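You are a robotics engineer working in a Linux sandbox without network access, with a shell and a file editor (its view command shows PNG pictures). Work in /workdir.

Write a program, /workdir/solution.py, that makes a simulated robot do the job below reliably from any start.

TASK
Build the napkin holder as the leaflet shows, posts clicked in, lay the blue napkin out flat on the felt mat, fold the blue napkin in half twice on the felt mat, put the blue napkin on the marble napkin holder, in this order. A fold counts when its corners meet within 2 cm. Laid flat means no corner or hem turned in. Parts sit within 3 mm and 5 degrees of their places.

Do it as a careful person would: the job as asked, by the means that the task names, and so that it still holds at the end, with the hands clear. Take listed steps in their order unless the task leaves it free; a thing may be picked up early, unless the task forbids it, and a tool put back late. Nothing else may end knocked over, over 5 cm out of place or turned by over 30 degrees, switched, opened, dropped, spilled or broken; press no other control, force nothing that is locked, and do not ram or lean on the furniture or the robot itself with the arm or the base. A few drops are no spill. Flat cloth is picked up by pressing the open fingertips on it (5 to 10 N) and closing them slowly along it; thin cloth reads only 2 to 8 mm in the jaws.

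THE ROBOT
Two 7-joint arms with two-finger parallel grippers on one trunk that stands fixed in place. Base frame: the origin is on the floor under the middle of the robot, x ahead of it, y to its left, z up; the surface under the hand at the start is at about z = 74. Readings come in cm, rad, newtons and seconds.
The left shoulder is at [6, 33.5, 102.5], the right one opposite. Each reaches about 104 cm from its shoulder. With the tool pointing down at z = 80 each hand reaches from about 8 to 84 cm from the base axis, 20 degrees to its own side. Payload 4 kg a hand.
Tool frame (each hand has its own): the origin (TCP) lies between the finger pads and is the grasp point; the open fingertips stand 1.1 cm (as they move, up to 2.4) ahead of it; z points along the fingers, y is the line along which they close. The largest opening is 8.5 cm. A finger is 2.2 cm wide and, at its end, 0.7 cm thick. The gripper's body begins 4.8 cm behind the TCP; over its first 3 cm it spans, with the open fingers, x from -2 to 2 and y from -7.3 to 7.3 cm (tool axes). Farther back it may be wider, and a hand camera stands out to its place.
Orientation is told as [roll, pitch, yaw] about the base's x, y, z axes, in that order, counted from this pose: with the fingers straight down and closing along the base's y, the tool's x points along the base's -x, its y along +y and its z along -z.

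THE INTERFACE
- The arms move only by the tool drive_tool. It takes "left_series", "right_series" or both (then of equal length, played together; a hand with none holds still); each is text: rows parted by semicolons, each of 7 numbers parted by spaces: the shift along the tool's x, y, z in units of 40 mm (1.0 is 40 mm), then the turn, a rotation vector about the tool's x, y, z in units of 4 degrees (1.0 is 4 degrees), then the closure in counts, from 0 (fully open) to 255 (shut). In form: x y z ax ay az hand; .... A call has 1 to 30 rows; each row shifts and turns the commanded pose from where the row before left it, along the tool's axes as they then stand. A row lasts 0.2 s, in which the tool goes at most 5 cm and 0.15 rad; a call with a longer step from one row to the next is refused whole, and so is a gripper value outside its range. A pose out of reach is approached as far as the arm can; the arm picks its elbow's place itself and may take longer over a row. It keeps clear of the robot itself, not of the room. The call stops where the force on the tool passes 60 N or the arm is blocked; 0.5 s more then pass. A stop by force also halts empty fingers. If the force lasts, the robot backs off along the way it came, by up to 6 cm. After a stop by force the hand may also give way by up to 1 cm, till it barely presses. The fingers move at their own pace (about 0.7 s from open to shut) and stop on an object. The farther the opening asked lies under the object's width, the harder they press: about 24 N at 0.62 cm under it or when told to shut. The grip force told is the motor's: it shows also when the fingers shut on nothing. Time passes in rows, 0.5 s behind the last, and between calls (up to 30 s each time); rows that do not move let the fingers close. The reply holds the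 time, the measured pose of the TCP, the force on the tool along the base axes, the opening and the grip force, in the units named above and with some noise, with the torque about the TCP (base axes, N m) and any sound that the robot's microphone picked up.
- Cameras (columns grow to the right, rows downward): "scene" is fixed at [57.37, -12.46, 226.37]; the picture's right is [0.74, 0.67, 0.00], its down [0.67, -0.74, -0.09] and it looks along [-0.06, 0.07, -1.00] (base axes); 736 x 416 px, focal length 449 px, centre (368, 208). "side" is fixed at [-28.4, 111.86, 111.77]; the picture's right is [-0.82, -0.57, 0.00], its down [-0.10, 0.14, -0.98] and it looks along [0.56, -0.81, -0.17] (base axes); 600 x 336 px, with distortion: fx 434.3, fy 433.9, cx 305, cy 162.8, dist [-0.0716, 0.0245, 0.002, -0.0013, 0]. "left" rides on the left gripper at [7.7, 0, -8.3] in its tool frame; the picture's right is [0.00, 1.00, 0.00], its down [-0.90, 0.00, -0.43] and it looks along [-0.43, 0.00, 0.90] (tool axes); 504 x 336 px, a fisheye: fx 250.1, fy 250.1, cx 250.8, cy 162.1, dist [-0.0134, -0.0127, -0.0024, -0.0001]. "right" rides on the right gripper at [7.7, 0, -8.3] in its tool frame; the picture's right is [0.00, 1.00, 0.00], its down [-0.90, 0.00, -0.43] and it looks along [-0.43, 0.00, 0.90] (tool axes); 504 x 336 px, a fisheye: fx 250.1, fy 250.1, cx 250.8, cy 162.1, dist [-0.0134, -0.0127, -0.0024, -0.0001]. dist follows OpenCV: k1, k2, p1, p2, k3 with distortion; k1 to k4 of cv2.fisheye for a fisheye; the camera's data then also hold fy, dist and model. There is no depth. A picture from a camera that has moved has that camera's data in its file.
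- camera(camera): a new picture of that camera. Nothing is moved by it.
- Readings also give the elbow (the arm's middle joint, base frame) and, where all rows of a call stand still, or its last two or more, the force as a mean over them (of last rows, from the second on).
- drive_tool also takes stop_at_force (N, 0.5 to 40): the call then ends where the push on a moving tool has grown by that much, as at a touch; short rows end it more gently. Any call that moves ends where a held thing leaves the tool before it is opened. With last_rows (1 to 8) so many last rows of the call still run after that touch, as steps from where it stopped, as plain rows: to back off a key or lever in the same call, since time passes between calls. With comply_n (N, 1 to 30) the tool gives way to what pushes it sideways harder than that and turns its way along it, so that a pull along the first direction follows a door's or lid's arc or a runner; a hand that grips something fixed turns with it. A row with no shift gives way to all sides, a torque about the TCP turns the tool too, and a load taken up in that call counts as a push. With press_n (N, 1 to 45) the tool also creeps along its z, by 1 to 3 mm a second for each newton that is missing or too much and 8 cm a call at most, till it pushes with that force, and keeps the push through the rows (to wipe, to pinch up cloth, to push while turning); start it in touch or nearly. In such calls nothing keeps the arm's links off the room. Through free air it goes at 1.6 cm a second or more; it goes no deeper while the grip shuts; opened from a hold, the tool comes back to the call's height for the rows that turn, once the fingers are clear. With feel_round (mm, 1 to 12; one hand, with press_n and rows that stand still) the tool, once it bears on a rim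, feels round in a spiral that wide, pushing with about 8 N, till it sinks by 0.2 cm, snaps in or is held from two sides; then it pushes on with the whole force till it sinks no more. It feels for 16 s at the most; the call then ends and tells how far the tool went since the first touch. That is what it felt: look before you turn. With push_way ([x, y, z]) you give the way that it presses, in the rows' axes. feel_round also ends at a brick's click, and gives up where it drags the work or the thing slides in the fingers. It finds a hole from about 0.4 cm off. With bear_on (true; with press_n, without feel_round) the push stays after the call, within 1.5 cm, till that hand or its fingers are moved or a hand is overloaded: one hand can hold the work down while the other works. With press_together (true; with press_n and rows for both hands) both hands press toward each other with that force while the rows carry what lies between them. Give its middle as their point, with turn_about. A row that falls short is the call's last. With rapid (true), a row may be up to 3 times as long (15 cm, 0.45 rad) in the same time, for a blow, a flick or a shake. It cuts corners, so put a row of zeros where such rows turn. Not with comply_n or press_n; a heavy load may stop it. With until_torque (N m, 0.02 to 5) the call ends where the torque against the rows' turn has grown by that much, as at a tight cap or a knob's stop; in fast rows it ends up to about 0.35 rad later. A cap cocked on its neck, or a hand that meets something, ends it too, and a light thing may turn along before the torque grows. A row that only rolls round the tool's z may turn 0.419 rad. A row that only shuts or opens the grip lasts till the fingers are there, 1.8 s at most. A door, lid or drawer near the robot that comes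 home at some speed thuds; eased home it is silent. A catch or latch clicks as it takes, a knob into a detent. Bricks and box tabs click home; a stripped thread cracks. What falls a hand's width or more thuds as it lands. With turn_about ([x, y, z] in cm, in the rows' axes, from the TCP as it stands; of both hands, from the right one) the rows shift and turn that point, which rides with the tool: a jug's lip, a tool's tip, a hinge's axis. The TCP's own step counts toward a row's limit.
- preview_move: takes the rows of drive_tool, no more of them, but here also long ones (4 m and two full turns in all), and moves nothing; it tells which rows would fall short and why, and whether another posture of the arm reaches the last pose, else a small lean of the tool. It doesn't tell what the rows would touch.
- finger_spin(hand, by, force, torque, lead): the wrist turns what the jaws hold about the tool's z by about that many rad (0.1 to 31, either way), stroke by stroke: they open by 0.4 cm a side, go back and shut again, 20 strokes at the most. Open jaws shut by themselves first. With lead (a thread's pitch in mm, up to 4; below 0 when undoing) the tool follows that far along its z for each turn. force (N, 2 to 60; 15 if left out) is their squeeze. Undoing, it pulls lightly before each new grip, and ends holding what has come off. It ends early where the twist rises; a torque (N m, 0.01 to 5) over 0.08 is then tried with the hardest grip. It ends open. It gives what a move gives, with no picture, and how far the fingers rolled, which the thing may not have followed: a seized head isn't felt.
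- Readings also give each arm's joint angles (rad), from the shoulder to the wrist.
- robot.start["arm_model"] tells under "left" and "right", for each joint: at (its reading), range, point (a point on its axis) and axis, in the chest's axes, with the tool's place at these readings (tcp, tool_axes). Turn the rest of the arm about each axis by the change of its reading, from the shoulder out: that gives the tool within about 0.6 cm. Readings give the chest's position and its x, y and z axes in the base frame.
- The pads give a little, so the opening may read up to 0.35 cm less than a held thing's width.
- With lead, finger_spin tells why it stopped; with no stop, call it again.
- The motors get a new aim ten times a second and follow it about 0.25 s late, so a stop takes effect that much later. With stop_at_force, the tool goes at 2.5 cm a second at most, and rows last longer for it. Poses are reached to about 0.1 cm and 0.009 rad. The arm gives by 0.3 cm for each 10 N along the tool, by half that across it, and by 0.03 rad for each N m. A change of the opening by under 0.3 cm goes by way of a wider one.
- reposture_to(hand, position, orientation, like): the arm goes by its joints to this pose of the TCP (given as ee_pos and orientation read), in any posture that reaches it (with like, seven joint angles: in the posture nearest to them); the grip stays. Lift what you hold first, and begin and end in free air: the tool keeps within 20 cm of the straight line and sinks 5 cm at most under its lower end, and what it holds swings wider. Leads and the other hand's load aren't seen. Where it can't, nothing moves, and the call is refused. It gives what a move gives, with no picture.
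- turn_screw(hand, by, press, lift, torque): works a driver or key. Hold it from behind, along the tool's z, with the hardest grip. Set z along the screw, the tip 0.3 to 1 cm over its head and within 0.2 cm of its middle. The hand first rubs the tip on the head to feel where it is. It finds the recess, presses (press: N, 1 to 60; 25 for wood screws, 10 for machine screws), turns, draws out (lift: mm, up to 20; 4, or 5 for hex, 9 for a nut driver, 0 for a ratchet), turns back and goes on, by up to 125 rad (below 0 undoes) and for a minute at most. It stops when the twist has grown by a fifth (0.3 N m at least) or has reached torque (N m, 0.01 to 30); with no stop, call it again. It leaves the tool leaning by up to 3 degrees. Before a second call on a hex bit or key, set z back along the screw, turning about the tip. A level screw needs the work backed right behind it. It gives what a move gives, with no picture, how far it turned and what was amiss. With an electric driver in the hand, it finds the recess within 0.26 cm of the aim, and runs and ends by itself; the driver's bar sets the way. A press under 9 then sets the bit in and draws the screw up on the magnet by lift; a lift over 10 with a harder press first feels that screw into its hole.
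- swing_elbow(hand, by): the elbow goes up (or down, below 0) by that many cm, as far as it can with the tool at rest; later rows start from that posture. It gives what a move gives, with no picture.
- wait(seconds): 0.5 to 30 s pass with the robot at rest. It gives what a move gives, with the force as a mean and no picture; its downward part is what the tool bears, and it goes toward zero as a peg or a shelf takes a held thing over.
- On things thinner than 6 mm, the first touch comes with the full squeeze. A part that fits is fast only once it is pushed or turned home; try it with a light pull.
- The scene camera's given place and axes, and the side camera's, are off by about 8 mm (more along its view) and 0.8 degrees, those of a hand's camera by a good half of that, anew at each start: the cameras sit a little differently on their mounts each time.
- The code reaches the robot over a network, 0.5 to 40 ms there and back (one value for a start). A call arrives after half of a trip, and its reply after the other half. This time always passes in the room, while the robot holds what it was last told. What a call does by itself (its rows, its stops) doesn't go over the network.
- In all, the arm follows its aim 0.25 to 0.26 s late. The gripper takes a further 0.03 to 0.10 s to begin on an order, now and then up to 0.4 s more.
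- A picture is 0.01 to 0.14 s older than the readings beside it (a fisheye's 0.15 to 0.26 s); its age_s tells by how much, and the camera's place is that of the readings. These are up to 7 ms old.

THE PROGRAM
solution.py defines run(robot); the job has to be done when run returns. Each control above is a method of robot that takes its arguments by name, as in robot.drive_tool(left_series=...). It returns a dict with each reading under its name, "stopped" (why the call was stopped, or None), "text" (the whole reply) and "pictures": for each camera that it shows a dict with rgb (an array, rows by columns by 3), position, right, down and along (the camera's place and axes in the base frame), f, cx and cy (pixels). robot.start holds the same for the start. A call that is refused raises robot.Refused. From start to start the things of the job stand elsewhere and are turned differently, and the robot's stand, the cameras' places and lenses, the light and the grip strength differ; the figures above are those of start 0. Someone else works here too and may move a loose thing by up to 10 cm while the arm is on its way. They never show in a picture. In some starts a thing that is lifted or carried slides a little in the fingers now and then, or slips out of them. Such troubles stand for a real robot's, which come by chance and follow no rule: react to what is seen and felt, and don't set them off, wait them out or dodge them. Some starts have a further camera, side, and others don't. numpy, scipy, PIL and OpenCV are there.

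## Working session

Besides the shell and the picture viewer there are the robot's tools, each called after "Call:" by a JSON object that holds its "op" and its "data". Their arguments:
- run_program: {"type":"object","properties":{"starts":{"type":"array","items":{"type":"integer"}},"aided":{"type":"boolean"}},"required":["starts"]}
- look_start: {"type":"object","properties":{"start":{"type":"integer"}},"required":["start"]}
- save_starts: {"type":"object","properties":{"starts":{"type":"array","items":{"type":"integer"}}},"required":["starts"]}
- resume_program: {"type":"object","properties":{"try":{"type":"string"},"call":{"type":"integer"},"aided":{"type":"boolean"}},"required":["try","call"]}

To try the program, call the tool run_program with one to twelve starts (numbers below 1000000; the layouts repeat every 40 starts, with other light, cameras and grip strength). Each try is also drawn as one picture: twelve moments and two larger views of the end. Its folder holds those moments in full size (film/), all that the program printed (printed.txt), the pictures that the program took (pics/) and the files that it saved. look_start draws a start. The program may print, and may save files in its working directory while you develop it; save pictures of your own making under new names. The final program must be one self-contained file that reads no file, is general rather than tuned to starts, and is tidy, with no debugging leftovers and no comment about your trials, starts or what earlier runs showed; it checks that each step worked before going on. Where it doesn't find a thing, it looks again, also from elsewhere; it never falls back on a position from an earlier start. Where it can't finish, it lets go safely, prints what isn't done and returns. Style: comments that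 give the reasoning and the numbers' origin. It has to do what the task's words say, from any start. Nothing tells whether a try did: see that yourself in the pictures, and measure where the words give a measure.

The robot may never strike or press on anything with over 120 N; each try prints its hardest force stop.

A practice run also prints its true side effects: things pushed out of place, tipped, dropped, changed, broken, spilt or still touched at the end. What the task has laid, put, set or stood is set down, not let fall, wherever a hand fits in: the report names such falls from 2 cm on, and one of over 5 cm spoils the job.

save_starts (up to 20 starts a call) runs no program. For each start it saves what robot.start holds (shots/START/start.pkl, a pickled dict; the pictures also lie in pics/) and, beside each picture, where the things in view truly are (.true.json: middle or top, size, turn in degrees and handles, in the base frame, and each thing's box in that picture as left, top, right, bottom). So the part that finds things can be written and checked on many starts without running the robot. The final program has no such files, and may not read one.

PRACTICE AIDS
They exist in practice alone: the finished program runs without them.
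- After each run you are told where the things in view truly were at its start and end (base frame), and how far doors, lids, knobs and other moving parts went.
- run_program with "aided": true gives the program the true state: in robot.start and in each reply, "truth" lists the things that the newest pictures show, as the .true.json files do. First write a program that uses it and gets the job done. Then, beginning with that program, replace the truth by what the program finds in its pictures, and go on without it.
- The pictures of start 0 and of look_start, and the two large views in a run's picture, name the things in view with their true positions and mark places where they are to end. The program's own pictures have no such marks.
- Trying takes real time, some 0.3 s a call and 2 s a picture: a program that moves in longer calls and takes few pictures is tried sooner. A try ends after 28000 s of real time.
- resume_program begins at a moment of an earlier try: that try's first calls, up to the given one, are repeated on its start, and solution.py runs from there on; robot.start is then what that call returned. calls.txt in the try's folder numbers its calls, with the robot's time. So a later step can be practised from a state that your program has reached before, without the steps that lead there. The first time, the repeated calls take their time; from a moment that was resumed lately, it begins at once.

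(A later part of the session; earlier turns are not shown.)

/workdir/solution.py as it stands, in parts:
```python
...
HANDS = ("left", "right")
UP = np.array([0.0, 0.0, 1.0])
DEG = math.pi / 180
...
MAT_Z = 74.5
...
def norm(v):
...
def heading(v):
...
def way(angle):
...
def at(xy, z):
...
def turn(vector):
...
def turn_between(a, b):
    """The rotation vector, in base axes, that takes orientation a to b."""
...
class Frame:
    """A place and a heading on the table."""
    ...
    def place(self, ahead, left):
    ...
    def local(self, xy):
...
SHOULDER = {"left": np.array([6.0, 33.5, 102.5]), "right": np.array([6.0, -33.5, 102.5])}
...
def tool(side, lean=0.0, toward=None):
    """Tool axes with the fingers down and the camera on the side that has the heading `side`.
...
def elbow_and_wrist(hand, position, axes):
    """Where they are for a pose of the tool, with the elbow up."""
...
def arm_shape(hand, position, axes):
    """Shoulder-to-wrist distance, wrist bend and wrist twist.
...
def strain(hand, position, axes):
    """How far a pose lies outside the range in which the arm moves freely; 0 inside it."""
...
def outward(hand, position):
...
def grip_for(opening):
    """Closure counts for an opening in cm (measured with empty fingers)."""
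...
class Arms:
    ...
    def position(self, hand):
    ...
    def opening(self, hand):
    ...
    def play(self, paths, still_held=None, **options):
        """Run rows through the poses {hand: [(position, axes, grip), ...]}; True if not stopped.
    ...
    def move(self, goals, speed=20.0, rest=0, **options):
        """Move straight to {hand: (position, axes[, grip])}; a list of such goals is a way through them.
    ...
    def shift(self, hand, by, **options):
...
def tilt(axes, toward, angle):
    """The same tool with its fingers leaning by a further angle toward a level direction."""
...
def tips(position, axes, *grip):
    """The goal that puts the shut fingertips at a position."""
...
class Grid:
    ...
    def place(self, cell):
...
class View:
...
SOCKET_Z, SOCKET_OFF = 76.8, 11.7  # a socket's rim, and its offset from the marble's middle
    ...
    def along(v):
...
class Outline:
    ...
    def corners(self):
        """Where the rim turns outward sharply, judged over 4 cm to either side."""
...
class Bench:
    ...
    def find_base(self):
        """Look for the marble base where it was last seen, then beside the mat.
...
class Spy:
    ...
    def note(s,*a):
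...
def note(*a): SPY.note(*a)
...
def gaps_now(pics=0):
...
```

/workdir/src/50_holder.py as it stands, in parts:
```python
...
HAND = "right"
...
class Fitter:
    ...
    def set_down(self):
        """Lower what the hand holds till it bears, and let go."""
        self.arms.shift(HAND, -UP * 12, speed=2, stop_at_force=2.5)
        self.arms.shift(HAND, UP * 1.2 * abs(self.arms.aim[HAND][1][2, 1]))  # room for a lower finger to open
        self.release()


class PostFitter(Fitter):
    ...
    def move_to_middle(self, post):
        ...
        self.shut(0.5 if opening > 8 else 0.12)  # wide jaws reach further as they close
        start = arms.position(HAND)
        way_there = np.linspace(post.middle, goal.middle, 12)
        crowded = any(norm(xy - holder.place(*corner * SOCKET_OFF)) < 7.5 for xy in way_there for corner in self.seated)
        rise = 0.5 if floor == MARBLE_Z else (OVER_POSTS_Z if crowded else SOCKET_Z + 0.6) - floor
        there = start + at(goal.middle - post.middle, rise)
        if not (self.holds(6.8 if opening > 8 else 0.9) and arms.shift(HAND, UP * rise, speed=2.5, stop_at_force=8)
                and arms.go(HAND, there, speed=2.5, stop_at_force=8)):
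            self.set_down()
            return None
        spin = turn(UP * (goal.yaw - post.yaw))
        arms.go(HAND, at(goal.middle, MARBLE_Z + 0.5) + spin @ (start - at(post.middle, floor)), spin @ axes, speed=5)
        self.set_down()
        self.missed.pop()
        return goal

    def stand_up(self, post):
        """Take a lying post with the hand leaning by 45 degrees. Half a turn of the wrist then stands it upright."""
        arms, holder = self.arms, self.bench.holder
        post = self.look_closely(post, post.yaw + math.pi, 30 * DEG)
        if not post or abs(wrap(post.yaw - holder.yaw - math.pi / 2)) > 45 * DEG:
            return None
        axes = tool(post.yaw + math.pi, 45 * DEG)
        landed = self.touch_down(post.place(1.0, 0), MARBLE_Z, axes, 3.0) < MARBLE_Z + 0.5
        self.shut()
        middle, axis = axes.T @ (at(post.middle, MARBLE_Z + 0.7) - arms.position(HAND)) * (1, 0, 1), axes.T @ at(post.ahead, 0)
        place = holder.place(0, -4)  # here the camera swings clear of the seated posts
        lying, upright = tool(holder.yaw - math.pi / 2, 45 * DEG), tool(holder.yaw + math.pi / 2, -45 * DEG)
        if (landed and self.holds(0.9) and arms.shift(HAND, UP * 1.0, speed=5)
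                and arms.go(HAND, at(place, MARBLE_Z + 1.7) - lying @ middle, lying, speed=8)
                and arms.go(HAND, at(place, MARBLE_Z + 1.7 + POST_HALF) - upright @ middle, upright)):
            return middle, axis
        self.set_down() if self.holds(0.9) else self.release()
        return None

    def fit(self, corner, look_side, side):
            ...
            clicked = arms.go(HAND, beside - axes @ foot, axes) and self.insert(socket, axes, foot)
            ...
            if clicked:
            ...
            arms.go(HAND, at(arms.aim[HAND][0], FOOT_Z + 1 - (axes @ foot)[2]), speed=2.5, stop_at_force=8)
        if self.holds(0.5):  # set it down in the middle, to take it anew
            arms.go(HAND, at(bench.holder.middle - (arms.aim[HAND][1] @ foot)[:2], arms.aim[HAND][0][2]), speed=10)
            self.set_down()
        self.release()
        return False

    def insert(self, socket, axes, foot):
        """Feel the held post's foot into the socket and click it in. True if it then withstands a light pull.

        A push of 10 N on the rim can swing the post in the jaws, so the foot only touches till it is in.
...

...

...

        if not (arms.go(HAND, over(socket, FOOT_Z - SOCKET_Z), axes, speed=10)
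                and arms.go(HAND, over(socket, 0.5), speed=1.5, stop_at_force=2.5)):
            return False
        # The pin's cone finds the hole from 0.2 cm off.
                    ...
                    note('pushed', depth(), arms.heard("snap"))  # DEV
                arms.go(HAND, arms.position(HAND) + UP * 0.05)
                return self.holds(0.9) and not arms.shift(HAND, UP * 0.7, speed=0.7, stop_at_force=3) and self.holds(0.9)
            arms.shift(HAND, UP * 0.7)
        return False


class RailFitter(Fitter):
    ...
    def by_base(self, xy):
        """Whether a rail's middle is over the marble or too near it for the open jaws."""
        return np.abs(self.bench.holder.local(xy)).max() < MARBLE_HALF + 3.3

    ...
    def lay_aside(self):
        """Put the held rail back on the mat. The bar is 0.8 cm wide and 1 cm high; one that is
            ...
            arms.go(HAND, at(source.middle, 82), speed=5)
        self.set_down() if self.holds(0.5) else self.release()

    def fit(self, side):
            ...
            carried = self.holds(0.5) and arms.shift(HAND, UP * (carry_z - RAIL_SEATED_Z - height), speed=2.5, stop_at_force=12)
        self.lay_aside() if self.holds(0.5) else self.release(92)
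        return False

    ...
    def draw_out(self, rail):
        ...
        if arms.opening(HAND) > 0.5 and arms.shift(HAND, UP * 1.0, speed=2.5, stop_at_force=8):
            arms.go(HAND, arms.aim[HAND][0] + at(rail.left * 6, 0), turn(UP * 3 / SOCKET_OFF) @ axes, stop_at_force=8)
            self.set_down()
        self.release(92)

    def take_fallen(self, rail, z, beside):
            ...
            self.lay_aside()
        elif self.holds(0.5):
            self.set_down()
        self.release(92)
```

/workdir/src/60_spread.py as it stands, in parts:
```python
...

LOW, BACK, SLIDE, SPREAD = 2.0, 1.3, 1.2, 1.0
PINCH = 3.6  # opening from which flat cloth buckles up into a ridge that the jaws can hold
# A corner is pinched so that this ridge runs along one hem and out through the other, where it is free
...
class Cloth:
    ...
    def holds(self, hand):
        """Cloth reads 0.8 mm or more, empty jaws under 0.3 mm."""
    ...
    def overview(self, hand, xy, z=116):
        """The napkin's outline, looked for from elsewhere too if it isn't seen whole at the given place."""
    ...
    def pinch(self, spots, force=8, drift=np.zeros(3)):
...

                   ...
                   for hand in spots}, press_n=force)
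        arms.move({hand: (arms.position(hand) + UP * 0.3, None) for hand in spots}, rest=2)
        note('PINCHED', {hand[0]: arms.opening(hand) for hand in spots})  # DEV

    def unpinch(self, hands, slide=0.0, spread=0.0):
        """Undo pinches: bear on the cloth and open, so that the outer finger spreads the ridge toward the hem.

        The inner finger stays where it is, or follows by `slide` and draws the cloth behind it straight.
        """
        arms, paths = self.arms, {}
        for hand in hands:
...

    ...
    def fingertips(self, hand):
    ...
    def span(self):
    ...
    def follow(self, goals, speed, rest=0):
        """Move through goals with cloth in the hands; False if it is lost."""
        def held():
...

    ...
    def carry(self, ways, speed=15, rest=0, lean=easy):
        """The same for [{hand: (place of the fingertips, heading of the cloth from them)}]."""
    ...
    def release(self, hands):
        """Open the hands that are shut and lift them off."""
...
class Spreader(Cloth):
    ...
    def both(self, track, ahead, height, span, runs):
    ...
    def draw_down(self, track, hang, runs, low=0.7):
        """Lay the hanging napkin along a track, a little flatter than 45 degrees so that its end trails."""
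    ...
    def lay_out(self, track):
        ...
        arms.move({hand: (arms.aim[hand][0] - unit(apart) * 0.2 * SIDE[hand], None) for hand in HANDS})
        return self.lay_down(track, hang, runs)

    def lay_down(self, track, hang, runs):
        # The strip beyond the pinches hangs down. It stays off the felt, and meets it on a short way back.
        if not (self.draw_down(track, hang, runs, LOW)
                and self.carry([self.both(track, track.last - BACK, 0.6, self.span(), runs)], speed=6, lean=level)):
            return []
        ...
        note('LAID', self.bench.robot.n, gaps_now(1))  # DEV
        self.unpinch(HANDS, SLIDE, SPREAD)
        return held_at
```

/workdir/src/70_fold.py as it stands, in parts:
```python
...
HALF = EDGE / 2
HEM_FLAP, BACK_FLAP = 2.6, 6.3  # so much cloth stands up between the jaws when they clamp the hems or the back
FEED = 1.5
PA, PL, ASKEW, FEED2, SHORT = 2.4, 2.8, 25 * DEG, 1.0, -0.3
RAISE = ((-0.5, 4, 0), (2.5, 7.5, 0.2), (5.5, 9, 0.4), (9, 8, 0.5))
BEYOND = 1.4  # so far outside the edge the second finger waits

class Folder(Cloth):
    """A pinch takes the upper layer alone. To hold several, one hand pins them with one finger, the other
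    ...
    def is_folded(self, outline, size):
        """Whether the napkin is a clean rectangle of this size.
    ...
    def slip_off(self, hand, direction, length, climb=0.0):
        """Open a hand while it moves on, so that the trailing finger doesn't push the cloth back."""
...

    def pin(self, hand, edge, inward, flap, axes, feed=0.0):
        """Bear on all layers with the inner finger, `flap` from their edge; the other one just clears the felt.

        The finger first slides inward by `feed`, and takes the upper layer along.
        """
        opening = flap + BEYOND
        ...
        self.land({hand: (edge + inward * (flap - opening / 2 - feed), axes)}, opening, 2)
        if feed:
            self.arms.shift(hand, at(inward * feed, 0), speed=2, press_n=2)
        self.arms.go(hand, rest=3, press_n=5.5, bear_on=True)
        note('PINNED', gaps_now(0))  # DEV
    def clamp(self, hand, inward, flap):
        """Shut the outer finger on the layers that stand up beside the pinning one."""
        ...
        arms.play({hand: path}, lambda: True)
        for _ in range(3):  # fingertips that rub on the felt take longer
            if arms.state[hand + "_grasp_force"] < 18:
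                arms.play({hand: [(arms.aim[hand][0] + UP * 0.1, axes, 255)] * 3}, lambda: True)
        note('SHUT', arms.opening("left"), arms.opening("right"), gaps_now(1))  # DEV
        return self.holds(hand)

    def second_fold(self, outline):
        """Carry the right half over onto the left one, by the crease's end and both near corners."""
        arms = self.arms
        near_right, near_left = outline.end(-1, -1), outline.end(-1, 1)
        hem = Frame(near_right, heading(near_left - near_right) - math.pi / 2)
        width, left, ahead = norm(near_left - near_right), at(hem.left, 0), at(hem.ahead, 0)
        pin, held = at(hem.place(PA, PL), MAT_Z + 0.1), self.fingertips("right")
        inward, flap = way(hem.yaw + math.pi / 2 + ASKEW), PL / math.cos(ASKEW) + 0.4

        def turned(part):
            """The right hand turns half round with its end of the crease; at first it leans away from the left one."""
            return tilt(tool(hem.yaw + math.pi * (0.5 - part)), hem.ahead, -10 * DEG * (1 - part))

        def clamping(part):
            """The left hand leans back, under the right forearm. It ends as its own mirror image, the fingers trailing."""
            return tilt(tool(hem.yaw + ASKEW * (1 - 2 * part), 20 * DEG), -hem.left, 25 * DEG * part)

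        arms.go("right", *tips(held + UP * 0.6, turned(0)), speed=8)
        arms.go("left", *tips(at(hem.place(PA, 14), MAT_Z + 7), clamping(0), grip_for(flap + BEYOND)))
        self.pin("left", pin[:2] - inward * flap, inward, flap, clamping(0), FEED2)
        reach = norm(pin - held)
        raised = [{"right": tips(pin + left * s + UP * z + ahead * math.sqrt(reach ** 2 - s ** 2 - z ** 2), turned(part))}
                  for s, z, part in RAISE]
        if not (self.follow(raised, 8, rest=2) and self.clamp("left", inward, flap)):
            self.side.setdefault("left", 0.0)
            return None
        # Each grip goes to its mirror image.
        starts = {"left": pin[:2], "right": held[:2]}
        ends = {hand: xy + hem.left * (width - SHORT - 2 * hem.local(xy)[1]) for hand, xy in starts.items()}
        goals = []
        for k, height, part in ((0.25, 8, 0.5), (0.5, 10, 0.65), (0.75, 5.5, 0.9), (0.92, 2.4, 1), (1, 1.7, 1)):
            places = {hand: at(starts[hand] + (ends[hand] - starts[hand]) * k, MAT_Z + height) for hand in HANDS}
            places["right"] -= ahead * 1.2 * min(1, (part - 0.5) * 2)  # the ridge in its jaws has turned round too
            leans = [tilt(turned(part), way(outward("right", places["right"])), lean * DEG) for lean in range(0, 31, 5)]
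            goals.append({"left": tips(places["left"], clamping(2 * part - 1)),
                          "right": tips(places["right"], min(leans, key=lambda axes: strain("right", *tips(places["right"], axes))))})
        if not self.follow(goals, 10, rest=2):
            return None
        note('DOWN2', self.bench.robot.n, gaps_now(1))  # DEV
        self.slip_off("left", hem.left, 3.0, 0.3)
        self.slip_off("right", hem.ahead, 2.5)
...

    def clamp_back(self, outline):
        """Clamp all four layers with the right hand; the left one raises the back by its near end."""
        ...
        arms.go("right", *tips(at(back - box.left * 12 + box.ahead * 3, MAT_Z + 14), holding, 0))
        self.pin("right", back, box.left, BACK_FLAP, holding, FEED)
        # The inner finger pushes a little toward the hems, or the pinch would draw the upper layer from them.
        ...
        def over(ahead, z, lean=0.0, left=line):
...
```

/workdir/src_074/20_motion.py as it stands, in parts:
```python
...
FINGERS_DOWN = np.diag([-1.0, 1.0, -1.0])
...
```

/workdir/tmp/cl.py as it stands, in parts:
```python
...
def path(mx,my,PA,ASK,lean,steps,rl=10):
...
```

```bash
cd /workdir; cp -r src src_082; python - <<'P'
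import re
def sub(f,a,b,n=1):
    s=open(f).read(); assert s.count(a)>=1,(f,a); open(f,'w').write(s.replace(a,b) if n==0 else s.replace(a,b,n))
f='src/60_spread.py'
sub(f,'''        arms.move({hand: (arms.position(hand) + UP * 0.3, None) for hand in spots}, rest=2)
        note(''','''        arms.move({hand: (arms.position(hand) + UP * 0.3, None) for hand in spots}, rest=2)
        self.squeeze(spots)
        note(''')
sub(f,'''    def unpinch(self,''','''    def squeeze(self, hands):
        """Jaws that met a thick wad are left with a few N once it collapses. They are told to shut anew."""
        arms = self.arms
        for _ in range(2):
            soft = [hand for hand in hands if arms.state[hand + "_grasp_force"] < 14 and arms.opening(hand) > 0.045]
            if soft:
                arms.play({hand: [(*arms.aim[hand], grip) for grip in (grip_for(arms.opening(hand) + 0.35), 255, 255, 255)]
                           for hand in soft}, lambda: True)
                note('SQUEEZED', [(arms.opening(hand), arms.state[hand + "_grasp_force"]) for hand in soft])  # DEV

    def unpinch(self,''')
sub(f,'''LOW, BACK, SLIDE, SPREAD = 2.0, 1.3, 1.2, 1.0
''','')
sub(f,'''        The inner finger stays where it is, or follows by `slide` and draws the cloth behind it straight.
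''','''        The inner finger stays where it is, or follows by `slide` and draws the cloth behind it straight.
        Two hands also move apart by `spread`: a slack hem between them would roll under.
''')
sub(f,'''        # The strip beyond the pinches hangs down. It stays off the felt, and meets it on a short way back.
        if not (self.draw_down(track, hang, runs, LOW)
                and self.carry([self.both(track, track.last - BACK, 0.6, self.span(), runs)], speed=6, lean=level)):''','''        # The strip beyond the pinches hangs down. It stays off the felt, and meets it on a short way back.
        if not (self.draw_down(track, hang, runs, low=2.0)
                and self.carry([self.both(track, track.last - 1.3, 0.6, self.span(), runs)], speed=6, lean=level)):''')
sub(f,'self.unpinch(HANDS, SLIDE, SPREAD)','self.unpinch(HANDS, slide=1.2, spread=1.0)')
sub(f,'''        return self.lay_down(track, hang, runs)

    def lay_down(self, track, hang, runs):
''','')
sub(f,'''        """Move through goals with cloth in the hands; False if it is lost."""''','''        """Move through goals with cloth in the hands; False if it is lost."""''')
f='src/50_holder.py'
sub(f,'''            arms.go(HAND, arms.aim[HAND][0] + at(rail.left * 6, 0), turn(UP * 3 / SOCKET_OFF) @ axes, stop_at_force=8)
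''','''            start = arms.aim[HAND][0]  # in small turns, as the wrist must not go the long way round
            arms.move([{HAND: (start + at(rail.left * s, 0), turn(UP * s / (2 * SOCKET_OFF)) @ axes)} for s in (2, 4, 6)],
                      stop_at_force=8)
''')
sub(f,'MARBLE_HALF + 3.3','MARBLE_HALF + 2.9')
sub(f,'''                and arms.go(HAND, over(socket, 0.5), speed=1.5, stop_at_force=2.5)):
            return False''','''                and arms.go(HAND, over(socket, 0.5), speed=1.5, stop_at_force=2.5)):
            return self.is_fast()  # a post that slides down in the jaws can drop right in''')
sub(f,'''                arms.go(HAND, arms.position(HAND) + UP * 0.05)
                return self.holds(0.9) and not arms.shift(HAND, UP * 0.7, speed=0.7, stop_at_force=3) and self.holds(0.9)
''','''                return self.is_fast()
''')
sub(f,'''    def insert(self, socket, axes, foot):
        """Feel the held post's foot into the socket and click it in. True if it then withstands a light pull.
''','''    def is_fast(self):
        """Whether the held post withstands a light pull."""
        arms = self.arms
        arms.go(HAND, arms.position(HAND) + UP * 0.05)
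        return self.holds(0.9) and not arms.shift(HAND, UP * 0.7, speed=0.7, stop_at_force=3) and self.holds(0.9)

    def insert(self, socket, axes, foot):
        """Feel the held post's foot into the socket and click it in. True if it is fast then.
''')
sub(f,'''        self.set_down() if self.holds(0.9) else self.release()
        return None''','''        self.set_down()
        return None''')
sub(f,'''        self.set_down() if self.holds(0.5) else self.release()
''','''        self.set_down()
''')
sub(f,'''        self.lay_aside() if self.holds(0.5) else self.release(92)
''','''        if self.holds(0.5):
            self.lay_aside()
        self.release(92)
''')
sub(f,'''        """Lower what the hand holds till it bears, and let go."""
        self.arms.shift(HAND, -UP * 12, speed=2, stop_at_force=2.5)
        self.arms.shift(HAND, UP * 1.2 * abs(self.arms.aim[HAND][1][2, 1]))  # room for a lower finger to open
''','''        """Lower what the hand holds till it bears, and let go."""
        if self.arms.opening(HAND) > 0.5:
            self.arms.shift(HAND, -UP * 12, speed=2, stop_at_force=2.5)
            self.arms.shift(HAND, UP * 1.2 * abs(self.arms.aim[HAND][1][2, 1]))  # room for a lower finger to open
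''')
sub(f,'''        elif self.holds(0.5):
            self.set_down()
        self.release(92)''','''        else:
            self.set_down()
        self.release(92)''')

f='src/70_fold.py'
s=open(f).read()
a=s.index('    def second_fold'); b=s.index('    def clamp_back')
s=s[:a]+'''    def second_fold(self, outline):
        """Carry the right half over onto the left one, by the crease's end and both near corners."""
        arms = self.arms
        near_right, near_left = outline.end(-1, -1), outline.end(-1, 1)
        hem = Frame(near_right, heading(near_left - near_right) - math.pi / 2)
        width, left, ahead = norm(near_left - near_right), at(hem.left, 0), at(hem.ahead, 0)
        pin, held = at(hem.place(2.4, HEM_FLAP), MAT_Z + 0.1), self.fingertips("right")

        def turned(part):
            """The right hand turns half round with its end of the crease; at first it leans away from the left one."""
            return tilt(tool(hem.yaw + math.pi * (0.5 - part)), hem.ahead, -10 * DEG * min(1, 2 - 2 * part))

        def clamping(askew, trailing=0):
            """The left hand leans back, under the right forearm."""
            return tilt(tool(hem.yaw + askew, 20 * DEG), -hem.left, trailing * DEG)

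        # The jaws stand askew toward the corner, as far as the arm reaches, so that the corner rises with the hem.
        askew = next((a for a in np.array([25, 20, 15]) * DEG
                      if arm_shape("left", *tips(pin - left * 2.5, clamping(a)))[0] < 72.3), 10 * DEG)
        inward, flap = way(hem.yaw + math.pi / 2 + askew), HEM_FLAP / math.cos(askew) + 0.4
        arms.go("right", *tips(held + UP * 0.6, turned(0)), speed=8)
        arms.go("left", *tips(at(hem.place(2.4, 14), MAT_Z + 7), clamping(askew), grip_for(flap + BEYOND)))
        self.pin("left", pin[:2] - inward * flap, inward, flap, clamping(askew), 1.0)
        reach = norm(pin - held)  # the right hand swings round the pin and keeps the cloth taut
        raised = [{"right": tips(pin + left * s + UP * z + ahead * math.sqrt(reach ** 2 - s ** 2 - z ** 2), turned(part))}
                  for s, z, part in ((-0.5, 4, 0), (2.5, 7.5, 0.2), (5.5, 9, 0.4), (9 - (HEM_FLAP - 2.8) / 2, 8, 0.5))]
        if not (self.follow(raised, 8, rest=2) and self.clamp("left", inward, flap)):
            self.side.setdefault("left", 0.0)
            return None
        # Each grip goes to its mirror image. The left hand soon lets its fingers trail, which takes
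        # its wrist out of the right arm's way.
        starts = {"left": pin[:2], "right": held[:2]}
        ends = {hand: xy + hem.left * (width + 0.3 - 2 * hem.local(xy)[1]) for hand, xy in starts.items()}
        goals = []
        for k, heights, part, skew, trailing in (
                (0.1, (2.5, 8), 0.5, 0.7, 12), (0.27, (6, 9), 0.5, 0, 22), (0.5, (8, 10), 0.65, -0.5, 25),
                (0.75, (5, 5.5), 0.9, -1, 25), (0.92, (2.4, 2.4), 1, -1, 25), (1, (1.7, 1.7), 1, -1, 25)):
            places = {hand: at(starts[hand] + (ends[hand] - starts[hand]) * max(k, 0.27 * (hand == "right")), MAT_Z + height)
                      for hand, height in zip(HANDS, heights)}
            places["right"] -= ahead * 1.2 * min(1, (part - 0.5) * 2)  # the ridge in its jaws has turned round too
            leans = [tilt(turned(part), way(outward("right", places["right"])), lean * DEG) for lean in range(0, 31, 5)]
            goals.append({"left": tips(places["left"], clamping(askew * skew, trailing)),
                          "right": tips(places["right"], min(leans, key=lambda axes: strain("right", *tips(places["right"], axes))))})
        self.plan = raised, goals, tips(pin, clamping(askew))  # DEV
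        if not self.follow(goals, 10, rest=2):
            return None
        note('DOWN2', self.bench.robot.n, HEM_FLAP, askew / DEG, gaps_now(1))  # DEV
        self.slip_off("left", hem.left, flap, 0.35)
        self.slip_off("right", hem.ahead, 2.5)
        self.bench.find_base()
        outline = self.overview("left", hem.place(7, width * 0.75), 94)
        return outline if self.is_folded(outline, (HALF, HALF)) else None

'''+s[b:]
s=s.replace('''HEM_FLAP, BACK_FLAP = 2.6, 6.3''','HEM_FLAP, BACK_FLAP = 3.4, 6.3').replace('''FEED = 1.5
PA, PL, ASKEW, FEED2, SHORT = 2.4, 2.8, 25 * DEG, 1.0, -0.3
RAISE = ((-0.5, 4, 0), (2.5, 7.5, 0.2), (5.5, 9, 0.4), (9, 8, 0.5))
''','').replace('holding, FEED)','holding, 1.5)')
s=s.replace('''        for _ in range(3):  # fingertips that rub on the felt take longer
            if arms.state[hand + "_grasp_force"] < 18:
                arms.play({hand: [(arms.aim[hand][0] + UP * 0.1, axes, 255)] * 3}, lambda: True)
''','''        if arms.state[hand + "_grasp_force"] < 14:  # fingertips that rub on the felt can stall
            arms.shift(hand, UP * 0.15)
        self.squeeze([hand])
''')
s=s.replace('''    def pin(self, hand, edge, inward, flap, axes, feed=0.0):''','''    def pin(self, hand, edge, inward, flap, axes, feed):''').replace('''        The finger first slides inward by `feed`, and takes the upper layer along.
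''','''        The finger first slides inward by `feed` and takes the upper layer along, which has the
        shorter way round it when the edge is raised.
''').replace('''        if feed:
            self.arms.shift(hand, at(inward * feed, 0), speed=2, press_n=2)
''','''        self.arms.shift(hand, at(inward * feed, 0), speed=2, press_n=2)
''')
open(f,'w').write(s)
P
dev/B.sh m2; cat > tmp/cl2.py <<'P'
import sys; sys.path.insert(0,'.')
import solution as S
from solution import *
S.note=lambda *a:None; S.gaps_now=lambda *a:''
def dist(poses):
    L=[]
    for h,(p,a) in poses.items():
        e,w=elbow_and_wrist(h,p,a); L.append(np.r_[np.linspace(e,w,12),np.linspace(w,p-8*a[:,2],8)])
    return np.linalg.norm(L[0][:,None]-L[1],axis=2).min()
class O:
    def __init__(s,f): s.f=f
    def end(s,a,l): return s.f.place(0,18.3+18.3*l)
class A:
    def go(s,*a,**k): pass
for fl in (3.4,5.0):
  S.HEM_FLAP=fl
  for mx,my in ((47.8,2),(47.8,-13),(52.8,-3),(62.8,-3),(57.8,-13),(62.8,-13),(62.8,2)):
    hem=Frame((max(60,mx+1.5)-16.8,my+1.3-18.3),0)
    f=Folder.__new__(Folder); f.arms=A(); f.side={}; f.fingertips=lambda h: at(hem.place(16.8,1.3),MAT_Z+.7); f.pin=lambda *a:None; f.clamp=lambda *a:True
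    n=[0]
    def fo(*a,**k): n[0]+=1; return n[0]<2
    f.follow=fo; f.second_fold(O(hem)); r,g,l=f.plan
    out=[{'left':l,'right':x['right']} for x in r]+g
    res=[min(dist({h:(a[h][0]+(b[h][0]-a[h][0])*s,turn(turn_between(a[h][1],b[h][1])*s)@a[h][1]) for h in HANDS}) for s in (0.25,.5,.75,1)) for a,b in zip(out,out[1:])]
    tp=lambda p:p[0]+2.45*p[1][:,2]
    print(fl,mx,my,np.round(res,1),'L',[round(arm_shape('left',*o['left'])[0]) for o in out[3:6]],round(heading(l[1][:,0])/DEG),'R',max(round(arm_shape('right',*o['right'])[0]) for o in out),'span',[round(norm(tp(o['left'])-tp(o['right'])),1) for o in out[3:]] if (mx,my)==(52.8,-3) else '')
P
python tmp/cl2.py
```

```text
3.4 47.8 2 [18.4 17.7 16.  16.4 20.4 19.2 17.3 16.1 15.6] L [58, 49, 38] 25 R 69 span 
3.4 47.8 -13 [19.5 18.8 18.6 18.8 20.5 19.7 17.9 17.1 17. ] L [69, 60, 50] 15 R 66 span 
3.4 52.8 -3 [19.4 18.9 17.7 17.6 20.4 19.8 17.8 16.5 16.4] L [62, 53, 42] 25 R 70 span [14.6, 16.0, 14.7, 14.2, 13.5, 13.3, 13.4]
3.4 62.8 -3 [16.6 17.1 15.9 15.4 18.  19.2 17.3 15.9 15.9] L [64, 55, 45] 25 R 70 span 
3.4 57.8 -13 [19.5 18.8 18.6 18.8 20.5 19.7 17.9 17.1 17. ] L [69, 60, 50] 15 R 66 span 
3.4 62.8 -13 [18.8 18.8 18.5 18.  19.  19.7 17.9 17.1 17. ] L [70, 62, 52] 10 R 70 span 
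3.4 62.8 2 [15.6 15.5 13.9 14.3 19.7 18.6 16.8 15.6 15.1] L [60, 51, 42] 25 R 69 span 
5.0 47.8 2 [18.1 17.2 15.8 16.4 20.5 19.2 17.1 15.7 15.1] L [57, 48, 38] 25 R 69 span 
5.0 47.8 -13 [19.7 19.3 19.3 19.4 20.5 19.8 17.6 16.8 16.7] L [70, 60, 49] 25 R 66 span 
5.0 52.8 -3 [19.1 18.6 17.4 17.6 20.5 19.8 17.6 16.2 16.1] L [61, 52, 41] 25 R 70 span [14.9, 15.7, 14.8, 14.2, 13.6, 13.6, 13.7]
5.0 62.8 -3 [16.1 16.4 15.3 15.1 18.8 19.2 17.  15.6 15.5] L [63, 54, 44] 25 R 70 span 
5.0 57.8 -13 [19.7 19.3 19.3 19.4 20.5 19.8 17.6 16.8 16.7] L [70, 60, 49] 25 R 66 span 
5.0 62.8 -13 [18.3 19.2 19.2 17.9 19.3 19.7 17.7 16.9 16.8] L [70, 61, 52] 15 R 70 span 
5.0 62.8 2 [15.1 14.7 13.3 14.2 19.7 18.6 16.5 15.1 14.6] L [59, 50, 41] 25 R 69 span 
```

```bash
cd /workdir; grep -rl "previ" runs/*/calls.txt runs/*/log.txt runs/*/printed.txt 2>/dev/null | head -3; grep -rh -i "would" runs/00*/printed.txt runs/01*/printed.txt 2>/dev/null | head -5 | cut -c1-300; grep -h "would meet" runs/082*/log.txt | sed -E 's/ F\[[^]]*\] o[0-9.\/]+//g' | cut -c1-330 | head -12; cat >> tmp/cl2.py <<'P'
def pair(poses):
    L=[]
    for h,(p,a) in poses.items():
        e,w=elbow_and_wrist(h,p,a); L.append(np.r_[np.linspace(e,w,12),np.linspace(w,p-8*a[:,2],8)])
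    D=np.linalg.norm(L[0][:,None]-L[1],axis=2); return round(D.min(),1),tuple(map(int,np.unravel_index(D.argmin(),D.shape)))
print([pair(o) for o in out])
def P(p,o): return np.array(p),Rotation.from_euler('xyz',o,degrees=True).as_matrix()@FINGERS_DOWN
for l,r in ((([45.63,-0.08,85.87],[3.7,18.6,-164.4]),([60.2,-0.35,85.93],[1.1,-4.6,160.5])),(([50.08,-9.72,83.85],[0.9,19.9,-154.8]),([63.96,-9.52,84.82],[0.1,-5.4,179.8]))):
    print('stop',pair({'left':P(*l),'right':P(*r)}), [elbow_and_wrist(h,*P(*x))[0].round() for h,x in zip(HANDS,(l,r))])
P
python tmp/cl2.py | tail -3
```

```text
526 757.0 (1250) drive  | L [45.63, -0.08, 85.87] [3.7, 18.6, -164.4] e7,135 q0.8,-0.4,0.6,-0.7 | R [60.2, -0.35, 85.93] [1.1, -4.6, 160.5] e-10,125 q0.5,-0.5,1.4,-0.6 left hand out of reach, approached as far as the arm can: row 9 (row 9: the arm would meet the other arm; short by 1.0 cm and 0.035 rad)
352 514.5 (872) drive  | L [50.53, -14.78, 82.82] [0.9, 20.2, -154.8] e-7,113 q1.4,-1.0,1.3,-0.8 left hand out of reach, approached as far as the arm can: row 3 (row 3: the arm would meet the other arm; short by 1.2 cm and 0.0 rad)
363 528.9 (932) drive  | L [50.08, -9.72, 83.85] [0.9, 19.9, -154.8] e-7,116 q1.4,-1.0,1.2,-0.7 | R [63.96, -9.52, 84.82] [0.1, -5.4, 179.8] e-17,125 q0.3,-0.3,1.4,-0.2 left hand out of reach, approached as far as the arm can: row 6 (row 6: the arm would meet the other arm; short by 1.2 cm and 0.0 rad)
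368 531.4 (943) drive  | L [49.63, -6.9, 85.49] [0.6, 19.8, -154.8] e-6,117 q1.4,-1.0,1.2,-0.6 left hand out of reach, approached as far as the arm can: row 1 (row 1: the arm would meet the other arm; short by 1.4 cm and 0.0 rad)
377 546.5 (982) drive  | L [45.51, -5.44, 85.68] [4.0, 19.1, -160.8] e-2,125 q1.3,-0.9,0.9,-0.5 | R [59.46, -4.93, 85.84] [1.6, -4.3, 163.6] e-11,127 q0.5,-0.4,1.3,-0.5 left hand out of reach, approached as far as the arm can: row 9 (row 9: the arm would meet the other arm; short by 1.0 cm and 0.035 rad)
382 549.0 (993) drive  | L [45.22, -2.65, 86.89] [3.6, 18.8, -161.2] e-1,127 q1.3,-0.9,0.9,-0.4 left hand out of reach, approached as far as the arm can: row 1 (row 1: the arm would meet the other arm; short by 1.9 cm and 0.0 rad)
471 729.8 (1669) drive  | L [38.84, 6.9, 107.08] [-1.4, 19.1, 175.8] e31,144 q-0.1,0.3,1.1,-0.9 left hand out of reach, approached as far as the arm can: row 1 (row 1: the arm would meet the other arm; short by 0.9 cm and 0.07 rad)
474 732.2 (1678) drive  | L [38.83, 6.89, 107.09] [-1.4, 19.1, 175.8] e30,144 q-0.1,0.3,1.1,-0.9 left hand out of reach, approached as far as the arm can: row 1 (row 1: the arm would meet the other arm; short by 1.7 cm and 0.14 rad)
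398 611.6 (1176) drive  | L [45.4, -0.31, 85.64] [4.1, 19.1, -161.6] e5,134 q0.9,-0.5,0.6,-0.7 | R [59.98, 0.09, 85.96] [1.1, -4.2, 163.0] e-10,125 q0.5,-0.5,1.4,-0.6 left hand out of reach, approached as far as the arm can: row 9 (row 9: the arm would meet the other arm; short by 1.0 cm and 0.035 rad)
403 615.6 (1193) drive  | L [45.33, 2.56, 88.76] [4.0, 19.0, -161.9] e15,139 q0.4,0.1,0.6,-1.2 left hand out of reach, approached as far as the arm can: row 2 (row 2: the arm would meet the other arm; short by 2.2 cm and 0.0 rad)
409 594.6 (1105) drive  | L [43.22, 1.92, 108.18] [-0.2, 19.9, -179.6] e27,143 q-0.3,0.4,1.2,-1.0 left hand out of reach, approached as far as the arm can: row 3 (row 3: the arm would meet the other arm; short by 0.8 cm and 0.0 rad) / head pan, tilt: [-0.122, 0.929]
413 597.8 (1115) drive  | R [44.98, -9.23, 77.54] [0.0, 0.1, 115.3] e-14,134 q0.3,-0.3,0.6,-1.4 right hand out of reach, approached as far as the arm can: row 1 (row 1: the arm would meet the other arm; short by 2.4 cm and 0.0 rad) / head pan, tilt: [-0.122, 0.929]
[(np.float64(15.1), (10, 1)), (np.float64(15.2), (9, 1)), (np.float64(14.7), (8, 1)), (np.float64(13.3), (8, 1)), (np.float64(18.4), (11, 3)), (np.float64(20.3), (19, 19)), (np.float64(18.6), (19, 19)), (np.float64(16.5), (19, 19)), (np.float64(15.1), (19, 19)), (np.float64(14.6), (19, 19))]
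stop (np.float64(15.7), (11, 3)) [array([ 21.,  16., 138.]), array([ 37., -16., 125.])]
stop (np.float64(12.1), (11, 3)) [array([ 25.,   8., 130.]), array([ 39., -20., 125.])]
```

```bash
cd /workdir; for s in 1 3 15 4 6; do L=runs/082_start$s/log.txt; n=$(grep -n "## FOLDED" $L | head -1 | cut -d: -f1); echo "== $s $(grep '## MAT' $L | cut -c1-25)"; sed -n "$((n-6)),+28p" $L | grep -v -e "^##" -e "pic#" -e wait | sed -E 's/ F\[[^]]*\] o[0-9.\/]+//g; s/ \([0-9]+\)//; s/\{[^}]*\}//; s/head pan.*//; s/(left|right) hand out of reach.*/OOR/; s/stopped in.*//' | grep " L " | awk 'NR<=6 || /\| R/' | cut -c1-170; done
```

```text
== 1 ## MAT [62.76, -2.91] -0.
346 502.9 drive  | L [67.0, 14.99, 88.16] [0.0, 0.2, -91.0] e18,127 q0.5,-0.4,1.3,-1.6 
347 506.6 drive  | L [42.45, 0.18, 100.04] [-0.1, 19.9, 179.4] e21,142 q0.2,0.2,0.9,-1.0 
351 510.9 drive  | L [49.51, -5.42, 83.98] [-0.1, 20.1, -155.5] e6,132 q0.3,0.1,0.8,-1.4 
352 514.5 drive  | L [50.53, -14.78, 82.82] [0.9, 20.2, -154.8] e-7,113 q1.4,-1.0,1.3,-0.8 OOR
353 515.8 drive  | L [50.92, -19.88, 78.28] [2.4, 20.0, -154.3] e-8,110 q1.4,-1.0,1.3,-1.0 
354 517.2 drive  | L [50.94, -19.91, 77.14] [2.5, 20.0, -154.3] e-8,108 q1.4,-1.1,1.3,-1.0 
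363 528.9 drive  | L [50.08, -9.72, 83.85] [0.9, 19.9, -154.8] e-7,116 q1.4,-1.0,1.2,-0.7 | R [63.96, -9.52, 84.82] [0.1, -5.4, 179.8] e-17,125 q0.3,-0.3,1.4,-0.2 OOR
== 3 ## MAT [47.71, 2.04] -0.2
381 586.5 drive  | L [62.46, 20.11, 88.09] [0.3, 0.1, -90.4] e24,133 q0.2,-0.1,1.1,-1.7 
382 589.5 drive  | L [37.91, 5.15, 100.28] [0.2, 20.4, 179.6] e28,144 q-0.2,0.4,0.9,-1.1 
386 593.8 drive  | L [45.21, -0.94, 83.83] [-0.1, 20.4, -155.7] e12,135 q0.0,0.5,0.8,-1.7 
387 595.1 drive  | L [46.5, -15.28, 82.49] [2.0, 20.3, -154.9] e5,128 q-0.0,0.4,1.0,-1.7 
388 596.2 drive  | L [46.51, -15.35, 78.11] [2.2, 20.3, -155.0] e3,126 q-0.0,0.5,0.9,-1.7 
389 597.5 drive  | L [46.47, -15.22, 77.13] [2.2, 20.3, -155.0] e3,126 q0.0,0.5,0.9,-1.8 
398 611.6 drive  | L [45.4, -0.31, 85.64] [4.1, 19.1, -161.6] e5,134 q0.9,-0.5,0.6,-0.7 | R [59.98, 0.09, 85.96] [1.1, -4.2, 163.0] e-10,125 q0.5,-0.5,1.4,-0.6 OOR
== 15 ## MAT [52.92, -2.92] 0.0
360 521.3 drive  | L [62.53, 15.38, 87.76] [-0.1, 0.2, -89.9] e16,130 q0.6,-0.4,1.2,-1.6 
361 524.7 drive  | L [37.98, -0.08, 99.88] [-0.5, 19.8, -179.9] e22,143 q0.4,0.2,0.9,-1.1 
365 528.5 drive  | L [45.31, -6.28, 83.51] [-0.5, 20.1, -155.1] e5,132 q0.4,0.1,0.8,-1.4 
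366 529.8 drive  | L [46.42, -20.35, 82.62] [2.2, 19.8, -154.0] e-1,124 q0.4,-0.0,1.1,-1.5 
367 531.0 drive  | L [46.5, -20.36, 78.06] [2.3, 19.8, -154.0] e-2,122 q0.4,-0.0,1.0,-1.5 
368 532.3 drive  | L [46.49, -20.39, 77.1] [2.2, 19.7, -154.0] e-3,121 q0.4,-0.0,1.0,-1.5 
377 546.5 drive  | L [45.51, -5.44, 85.68] [4.0, 19.1, -160.8] e-2,125 q1.3,-0.9,0.9,-0.5 | R [59.46, -4.93, 85.84] [1.6, -4.3, 163.6] e-11,127 q0.5,-0.4,1.3,-0.5 OOR
== 4 ## MAT [57.9, -7.89] 0.46
665 1030.8 drive  | L [62.36, 10.54, 87.9] [-0.1, 0.2, -89.4] e18,130 q0.3,-0.2,1.2,-1.8 
666 1033.8 drive  | L [37.95, -5.18, 99.85] [-0.1, 20.2, -179.3] e19,142 q0.1,0.3,1.0,-1.2 
670 1038.3 drive  | L [45.42, -11.42, 83.59] [-0.1, 20.1, -153.8] e5,130 q0.2,0.3,1.0,-1.6 
671 1039.8 drive  | L [47.01, -25.39, 82.38] [1.9, 20.0, -153.0] e-2,118 q0.2,0.2,1.3,-1.6 
672 1041.1 drive  | L [47.09, -25.49, 78.05] [1.9, 19.9, -153.0] e-3,116 q0.2,0.2,1.2,-1.6 
673 1042.4 drive  | L [47.18, -25.55, 77.11] [1.8, 19.9, -153.0] e-3,116 q0.2,0.2,1.2,-1.6 
685 1061.3 drive  | L [44.89, 10.34, 78.18] [26.2, 28.4, 166.8] e29,134 q-0.1,0.8,-0.6,-0.7 | R [58.55, 10.38, 78.59] [-0.2, 0.0, 90.9] e-3,117 q0.7,-0.6,1.3,-2.0 
== 6 ## MAT [47.85, -8.08] -0.
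503 784.9 drive  | L [62.57, 9.88, 88.04] [0.0, 0.0, -90.0] e19,130 q0.2,-0.2,1.2,-1.9 
504 787.8 drive  | L [37.78, -4.92, 99.89] [-0.2, 20.2, 179.9] e21,141 q-0.1,0.4,1.0,-1.3 
508 791.5 drive  | L [45.1, -11.17, 83.69] [-0.1, 20.2, -155.4] e7,131 q0.1,0.4,1.0,-1.7 
509 792.8 drive  | L [46.57, -25.35, 82.4] [2.0, 20.2, -154.3] e-2,119 q0.1,0.3,1.3,-1.6 
510 794.1 drive  | L [46.93, -25.61, 78.11] [2.6, 20.1, -154.6] e-2,117 q0.1,0.3,1.2,-1.6 
511 795.4 drive  | L [46.96, -25.63, 77.05] [2.5, 20.1, -154.7] e-3,117 q0.1,0.3,1.2,-1.7 
520 815.9 drive  | L [45.13, 10.09, 77.82] [25.9, 28.4, 166.4] e40,131 q-0.6,0.3,-0.4,-0.0 | R [58.82, 10.27, 78.29] [-0.1, 0.3, 90.2] e-2,117 q0.8,-0.7,1.4,-2.0 
```

```bash
cd /workdir; cat > tmp/cl3.py <<'P'
import sys; sys.path.insert(0,'.')
from solution import *
def dist(poses):
    L=[]
    for h,(p,a) in poses.items():
        e,w=elbow_and_wrist(h,p,a); L.append(np.r_[np.linspace(SHOULDER[h],e,8),np.linspace(e,w,12),np.linspace(w,p-16*a[:,2],5)])
    return np.linalg.norm(L[0][:,None]-L[1],axis=2).min()
for mx,my in ((47.8,2),(62.8,-3),(62.8,2),(62.8,-13)):
  hem=Frame((max(60,mx-0.5)-16.8,my+1.3-18.3),0); left,ahead=at(hem.left,0),at(hem.ahead,0)
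  pin=at(hem.place(2.4,3.4),MAT_Z); held=at(hem.place(16.8,1.3),MAT_Z+.7); reach=norm(pin-held)
  for ll,ra,rs,ask in ((20,10,0,25),(30,10,0,25),(35,10,0,25),(20,10,20,25),(20,10,-20,25),(30,10,15,25),(30,15,0,25),(30,10,0,10),(20,10,0,10),(30,20,15,25)):
    l=tips(pin,tool(ask*DEG,ll*DEG)); out=[];st=[]
    for s,z,part in ((-2.1,.7,0),(-0.5,4,0),(2.5,7.5,.2),(5.5,9,.4),(8.7,8,.5)):
        ax=tilt(tilt(tool(math.pi*(0.5-part)),hem.ahead,-ra*DEG),hem.left,rs*DEG)
        r=tips(pin+left*s+UP*z+ahead*math.sqrt(reach**2-s*s-z*z),ax); out.append(dist({'left':l,'right':r})); st.append(arm_shape('right',*r)[0])
    up=dist({'left':(l[0]+UP*6-left*2.5,l[1]),'right':tips(held,tilt(tilt(tool(math.pi/2),hem.ahead,-ra*DEG),hem.left,rs*DEG))})
    print(mx,my,(ll,ra,rs,ask),round(up,1),np.round(out,1),'R',round(max(st)),'L',round(arm_shape('left',l[0]-left*2.5,l[1])[0],1))
P
python tmp/cl3.py
```

```text
47.8 2 (20, 10, 0, 25) 10.2 [15.4 15.8 16.3 16.3 15.2] R 64 L 60.1
47.8 2 (30, 10, 0, 25) 9.4 [14.5 14.9 15.3 15.3 14.1] R 64 L 59.9
47.8 2 (35, 10, 0, 25) 9.0 [14.2 14.6 14.8 14.8 13.9] R 64 L 60.0
47.8 2 (20, 10, 20, 25) 13.6 [19.1 19.6 20.3 20.5 19.5] R 61 L 60.1
47.8 2 (20, 10, -20, 25) 3.9 [9.2 9.5 9.3 8.7 6.8] R 69 L 60.1
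47.8 2 (30, 10, 15, 25) 11.5 [16.9 17.3 17.8 18.  17.2] R 61 L 59.9
47.8 2 (30, 15, 0, 25) 8.0 [13.3 13.7 14.  14.  12.9] R 66 L 59.9
47.8 2 (30, 10, 0, 10) 12.0 [17.2 17.5 17.6 17.5 16.2] R 64 L 55.6
47.8 2 (20, 10, 0, 10) 11.9 [17.1 17.6 17.9 17.8 16.4] R 64 L 57.2
47.8 2 (30, 20, 15, 25) 9.4 [14.4 14.9 15.3 15.5 14.8] R 67 L 59.9
62.8 -3 (20, 10, 0, 25) 8.9 [13.9 14.5 15.3 15.7 14.8] R 64 L 65.6
62.8 -3 (30, 10, 0, 25) 7.8 [12.9 13.4 14.1 14.4 13.8] R 64 L 65.4
62.8 -3 (35, 10, 0, 25) 7.4 [12.6 13.2 13.7 14.  13.3] R 64 L 65.5
62.8 -3 (20, 10, 20, 25) 11.5 [16.9 17.7 18.7 19.2 18.5] R 62 L 65.6
62.8 -3 (20, 10, -20, 25) 3.4 [8.6 9.  9.5 9.4 7.9] R 68 L 65.6
62.8 -3 (30, 10, 15, 25) 9.8 [14.9 15.5 16.3 16.7 16.1] R 63 L 65.4
62.8 -3 (30, 15, 0, 25) 6.1 [11.5 12.  12.6 13.  12.4] R 67 L 65.4
62.8 -3 (30, 10, 0, 10) 9.8 [15.  15.5 15.9 16.1 15.3] R 64 L 61.1
62.8 -3 (20, 10, 0, 10) 10.1 [15.3 15.9 16.5 16.7 15.8] R 64 L 62.7
62.8 -3 (30, 20, 15, 25) 6.3 [11.9 12.5 13.3 13.8 13.4] R 68 L 65.4
62.8 2 (20, 10, 0, 25) 9.2 [15.  15.4 15.7 15.7 14.3] R 66 L 61.3
62.8 2 (30, 10, 0, 25) 8.5 [14.1 14.4 14.7 14.7 13.5] R 66 L 60.9
62.8 2 (35, 10, 0, 25) 8.8 [13.9 14.2 14.5 14.5 13.5] R 66 L 60.9
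62.8 2 (20, 10, 20, 25) 13.5 [18.7 19.3 20.  20.2 19. ] R 63 L 61.3
62.8 2 (20, 10, -20, 25) 1.9 [7.5 7.6 7.6 7.2 5.4] R 71 L 61.3
62.8 2 (30, 10, 15, 25) 11.3 [16.8 17.2 17.7 18.  17.2] R 64 L 60.9
62.8 2 (30, 15, 0, 25) 6.6 [12.5 12.8 13.1 13.  11.9] R 69 L 60.9
62.8 2 (30, 10, 0, 10) 11.1 [16.8 17.  17.1 16.7 15.6] R 66 L 56.6
62.8 2 (20, 10, 0, 10) 10.9 [16.7 17.1 17.3 17.  15.6] R 66 L 58.4
62.8 2 (30, 20, 15, 25) 8.4 [13.9 14.3 14.9 15.1 14.2] R 69 L 60.9
62.8 -13 (20, 10, 0, 25) 8.4 [13.2 14.3 15.6 16.5 16.3] R 63 L 74.5
62.8 -13 (30, 10, 0, 25) 7.5 [12.  13.1 14.2 15.  14.9] R 63 L 74.6
62.8 -13 (35, 10, 0, 25) 7.8 [12.  12.6 13.7 14.5 14.3] R 63 L 74.8
62.8 -13 (20, 10, 20, 25) 8.4 [13.9 15.3 16.7 17.8 17.7] R 63 L 74.5
62.8 -13 (20, 10, -20, 25) 5.8 [10.  11.1 12.6 13.4 13. ] R 65 L 74.5
62.8 -13 (30, 10, 15, 25) 7.8 [12.7 13.8 15.  15.8 15.7] R 62 L 74.6
62.8 -13 (30, 15, 0, 25) 5.8 [10.3 11.3 12.7 13.8 13.7] R 65 L 74.6
62.8 -13 (30, 10, 0, 10) 7.1 [12.3 13.  14.1 14.7 14.4] R 63 L 70.3
62.8 -13 (20, 10, 0, 10) 8.1 [13.4 14.3 15.5 16.2 15.9] R 63 L 71.6
62.8 -13 (30, 20, 15, 25) 4.2 [ 9.  10.  11.8 13.1 13.2] R 68 L 74.6
```

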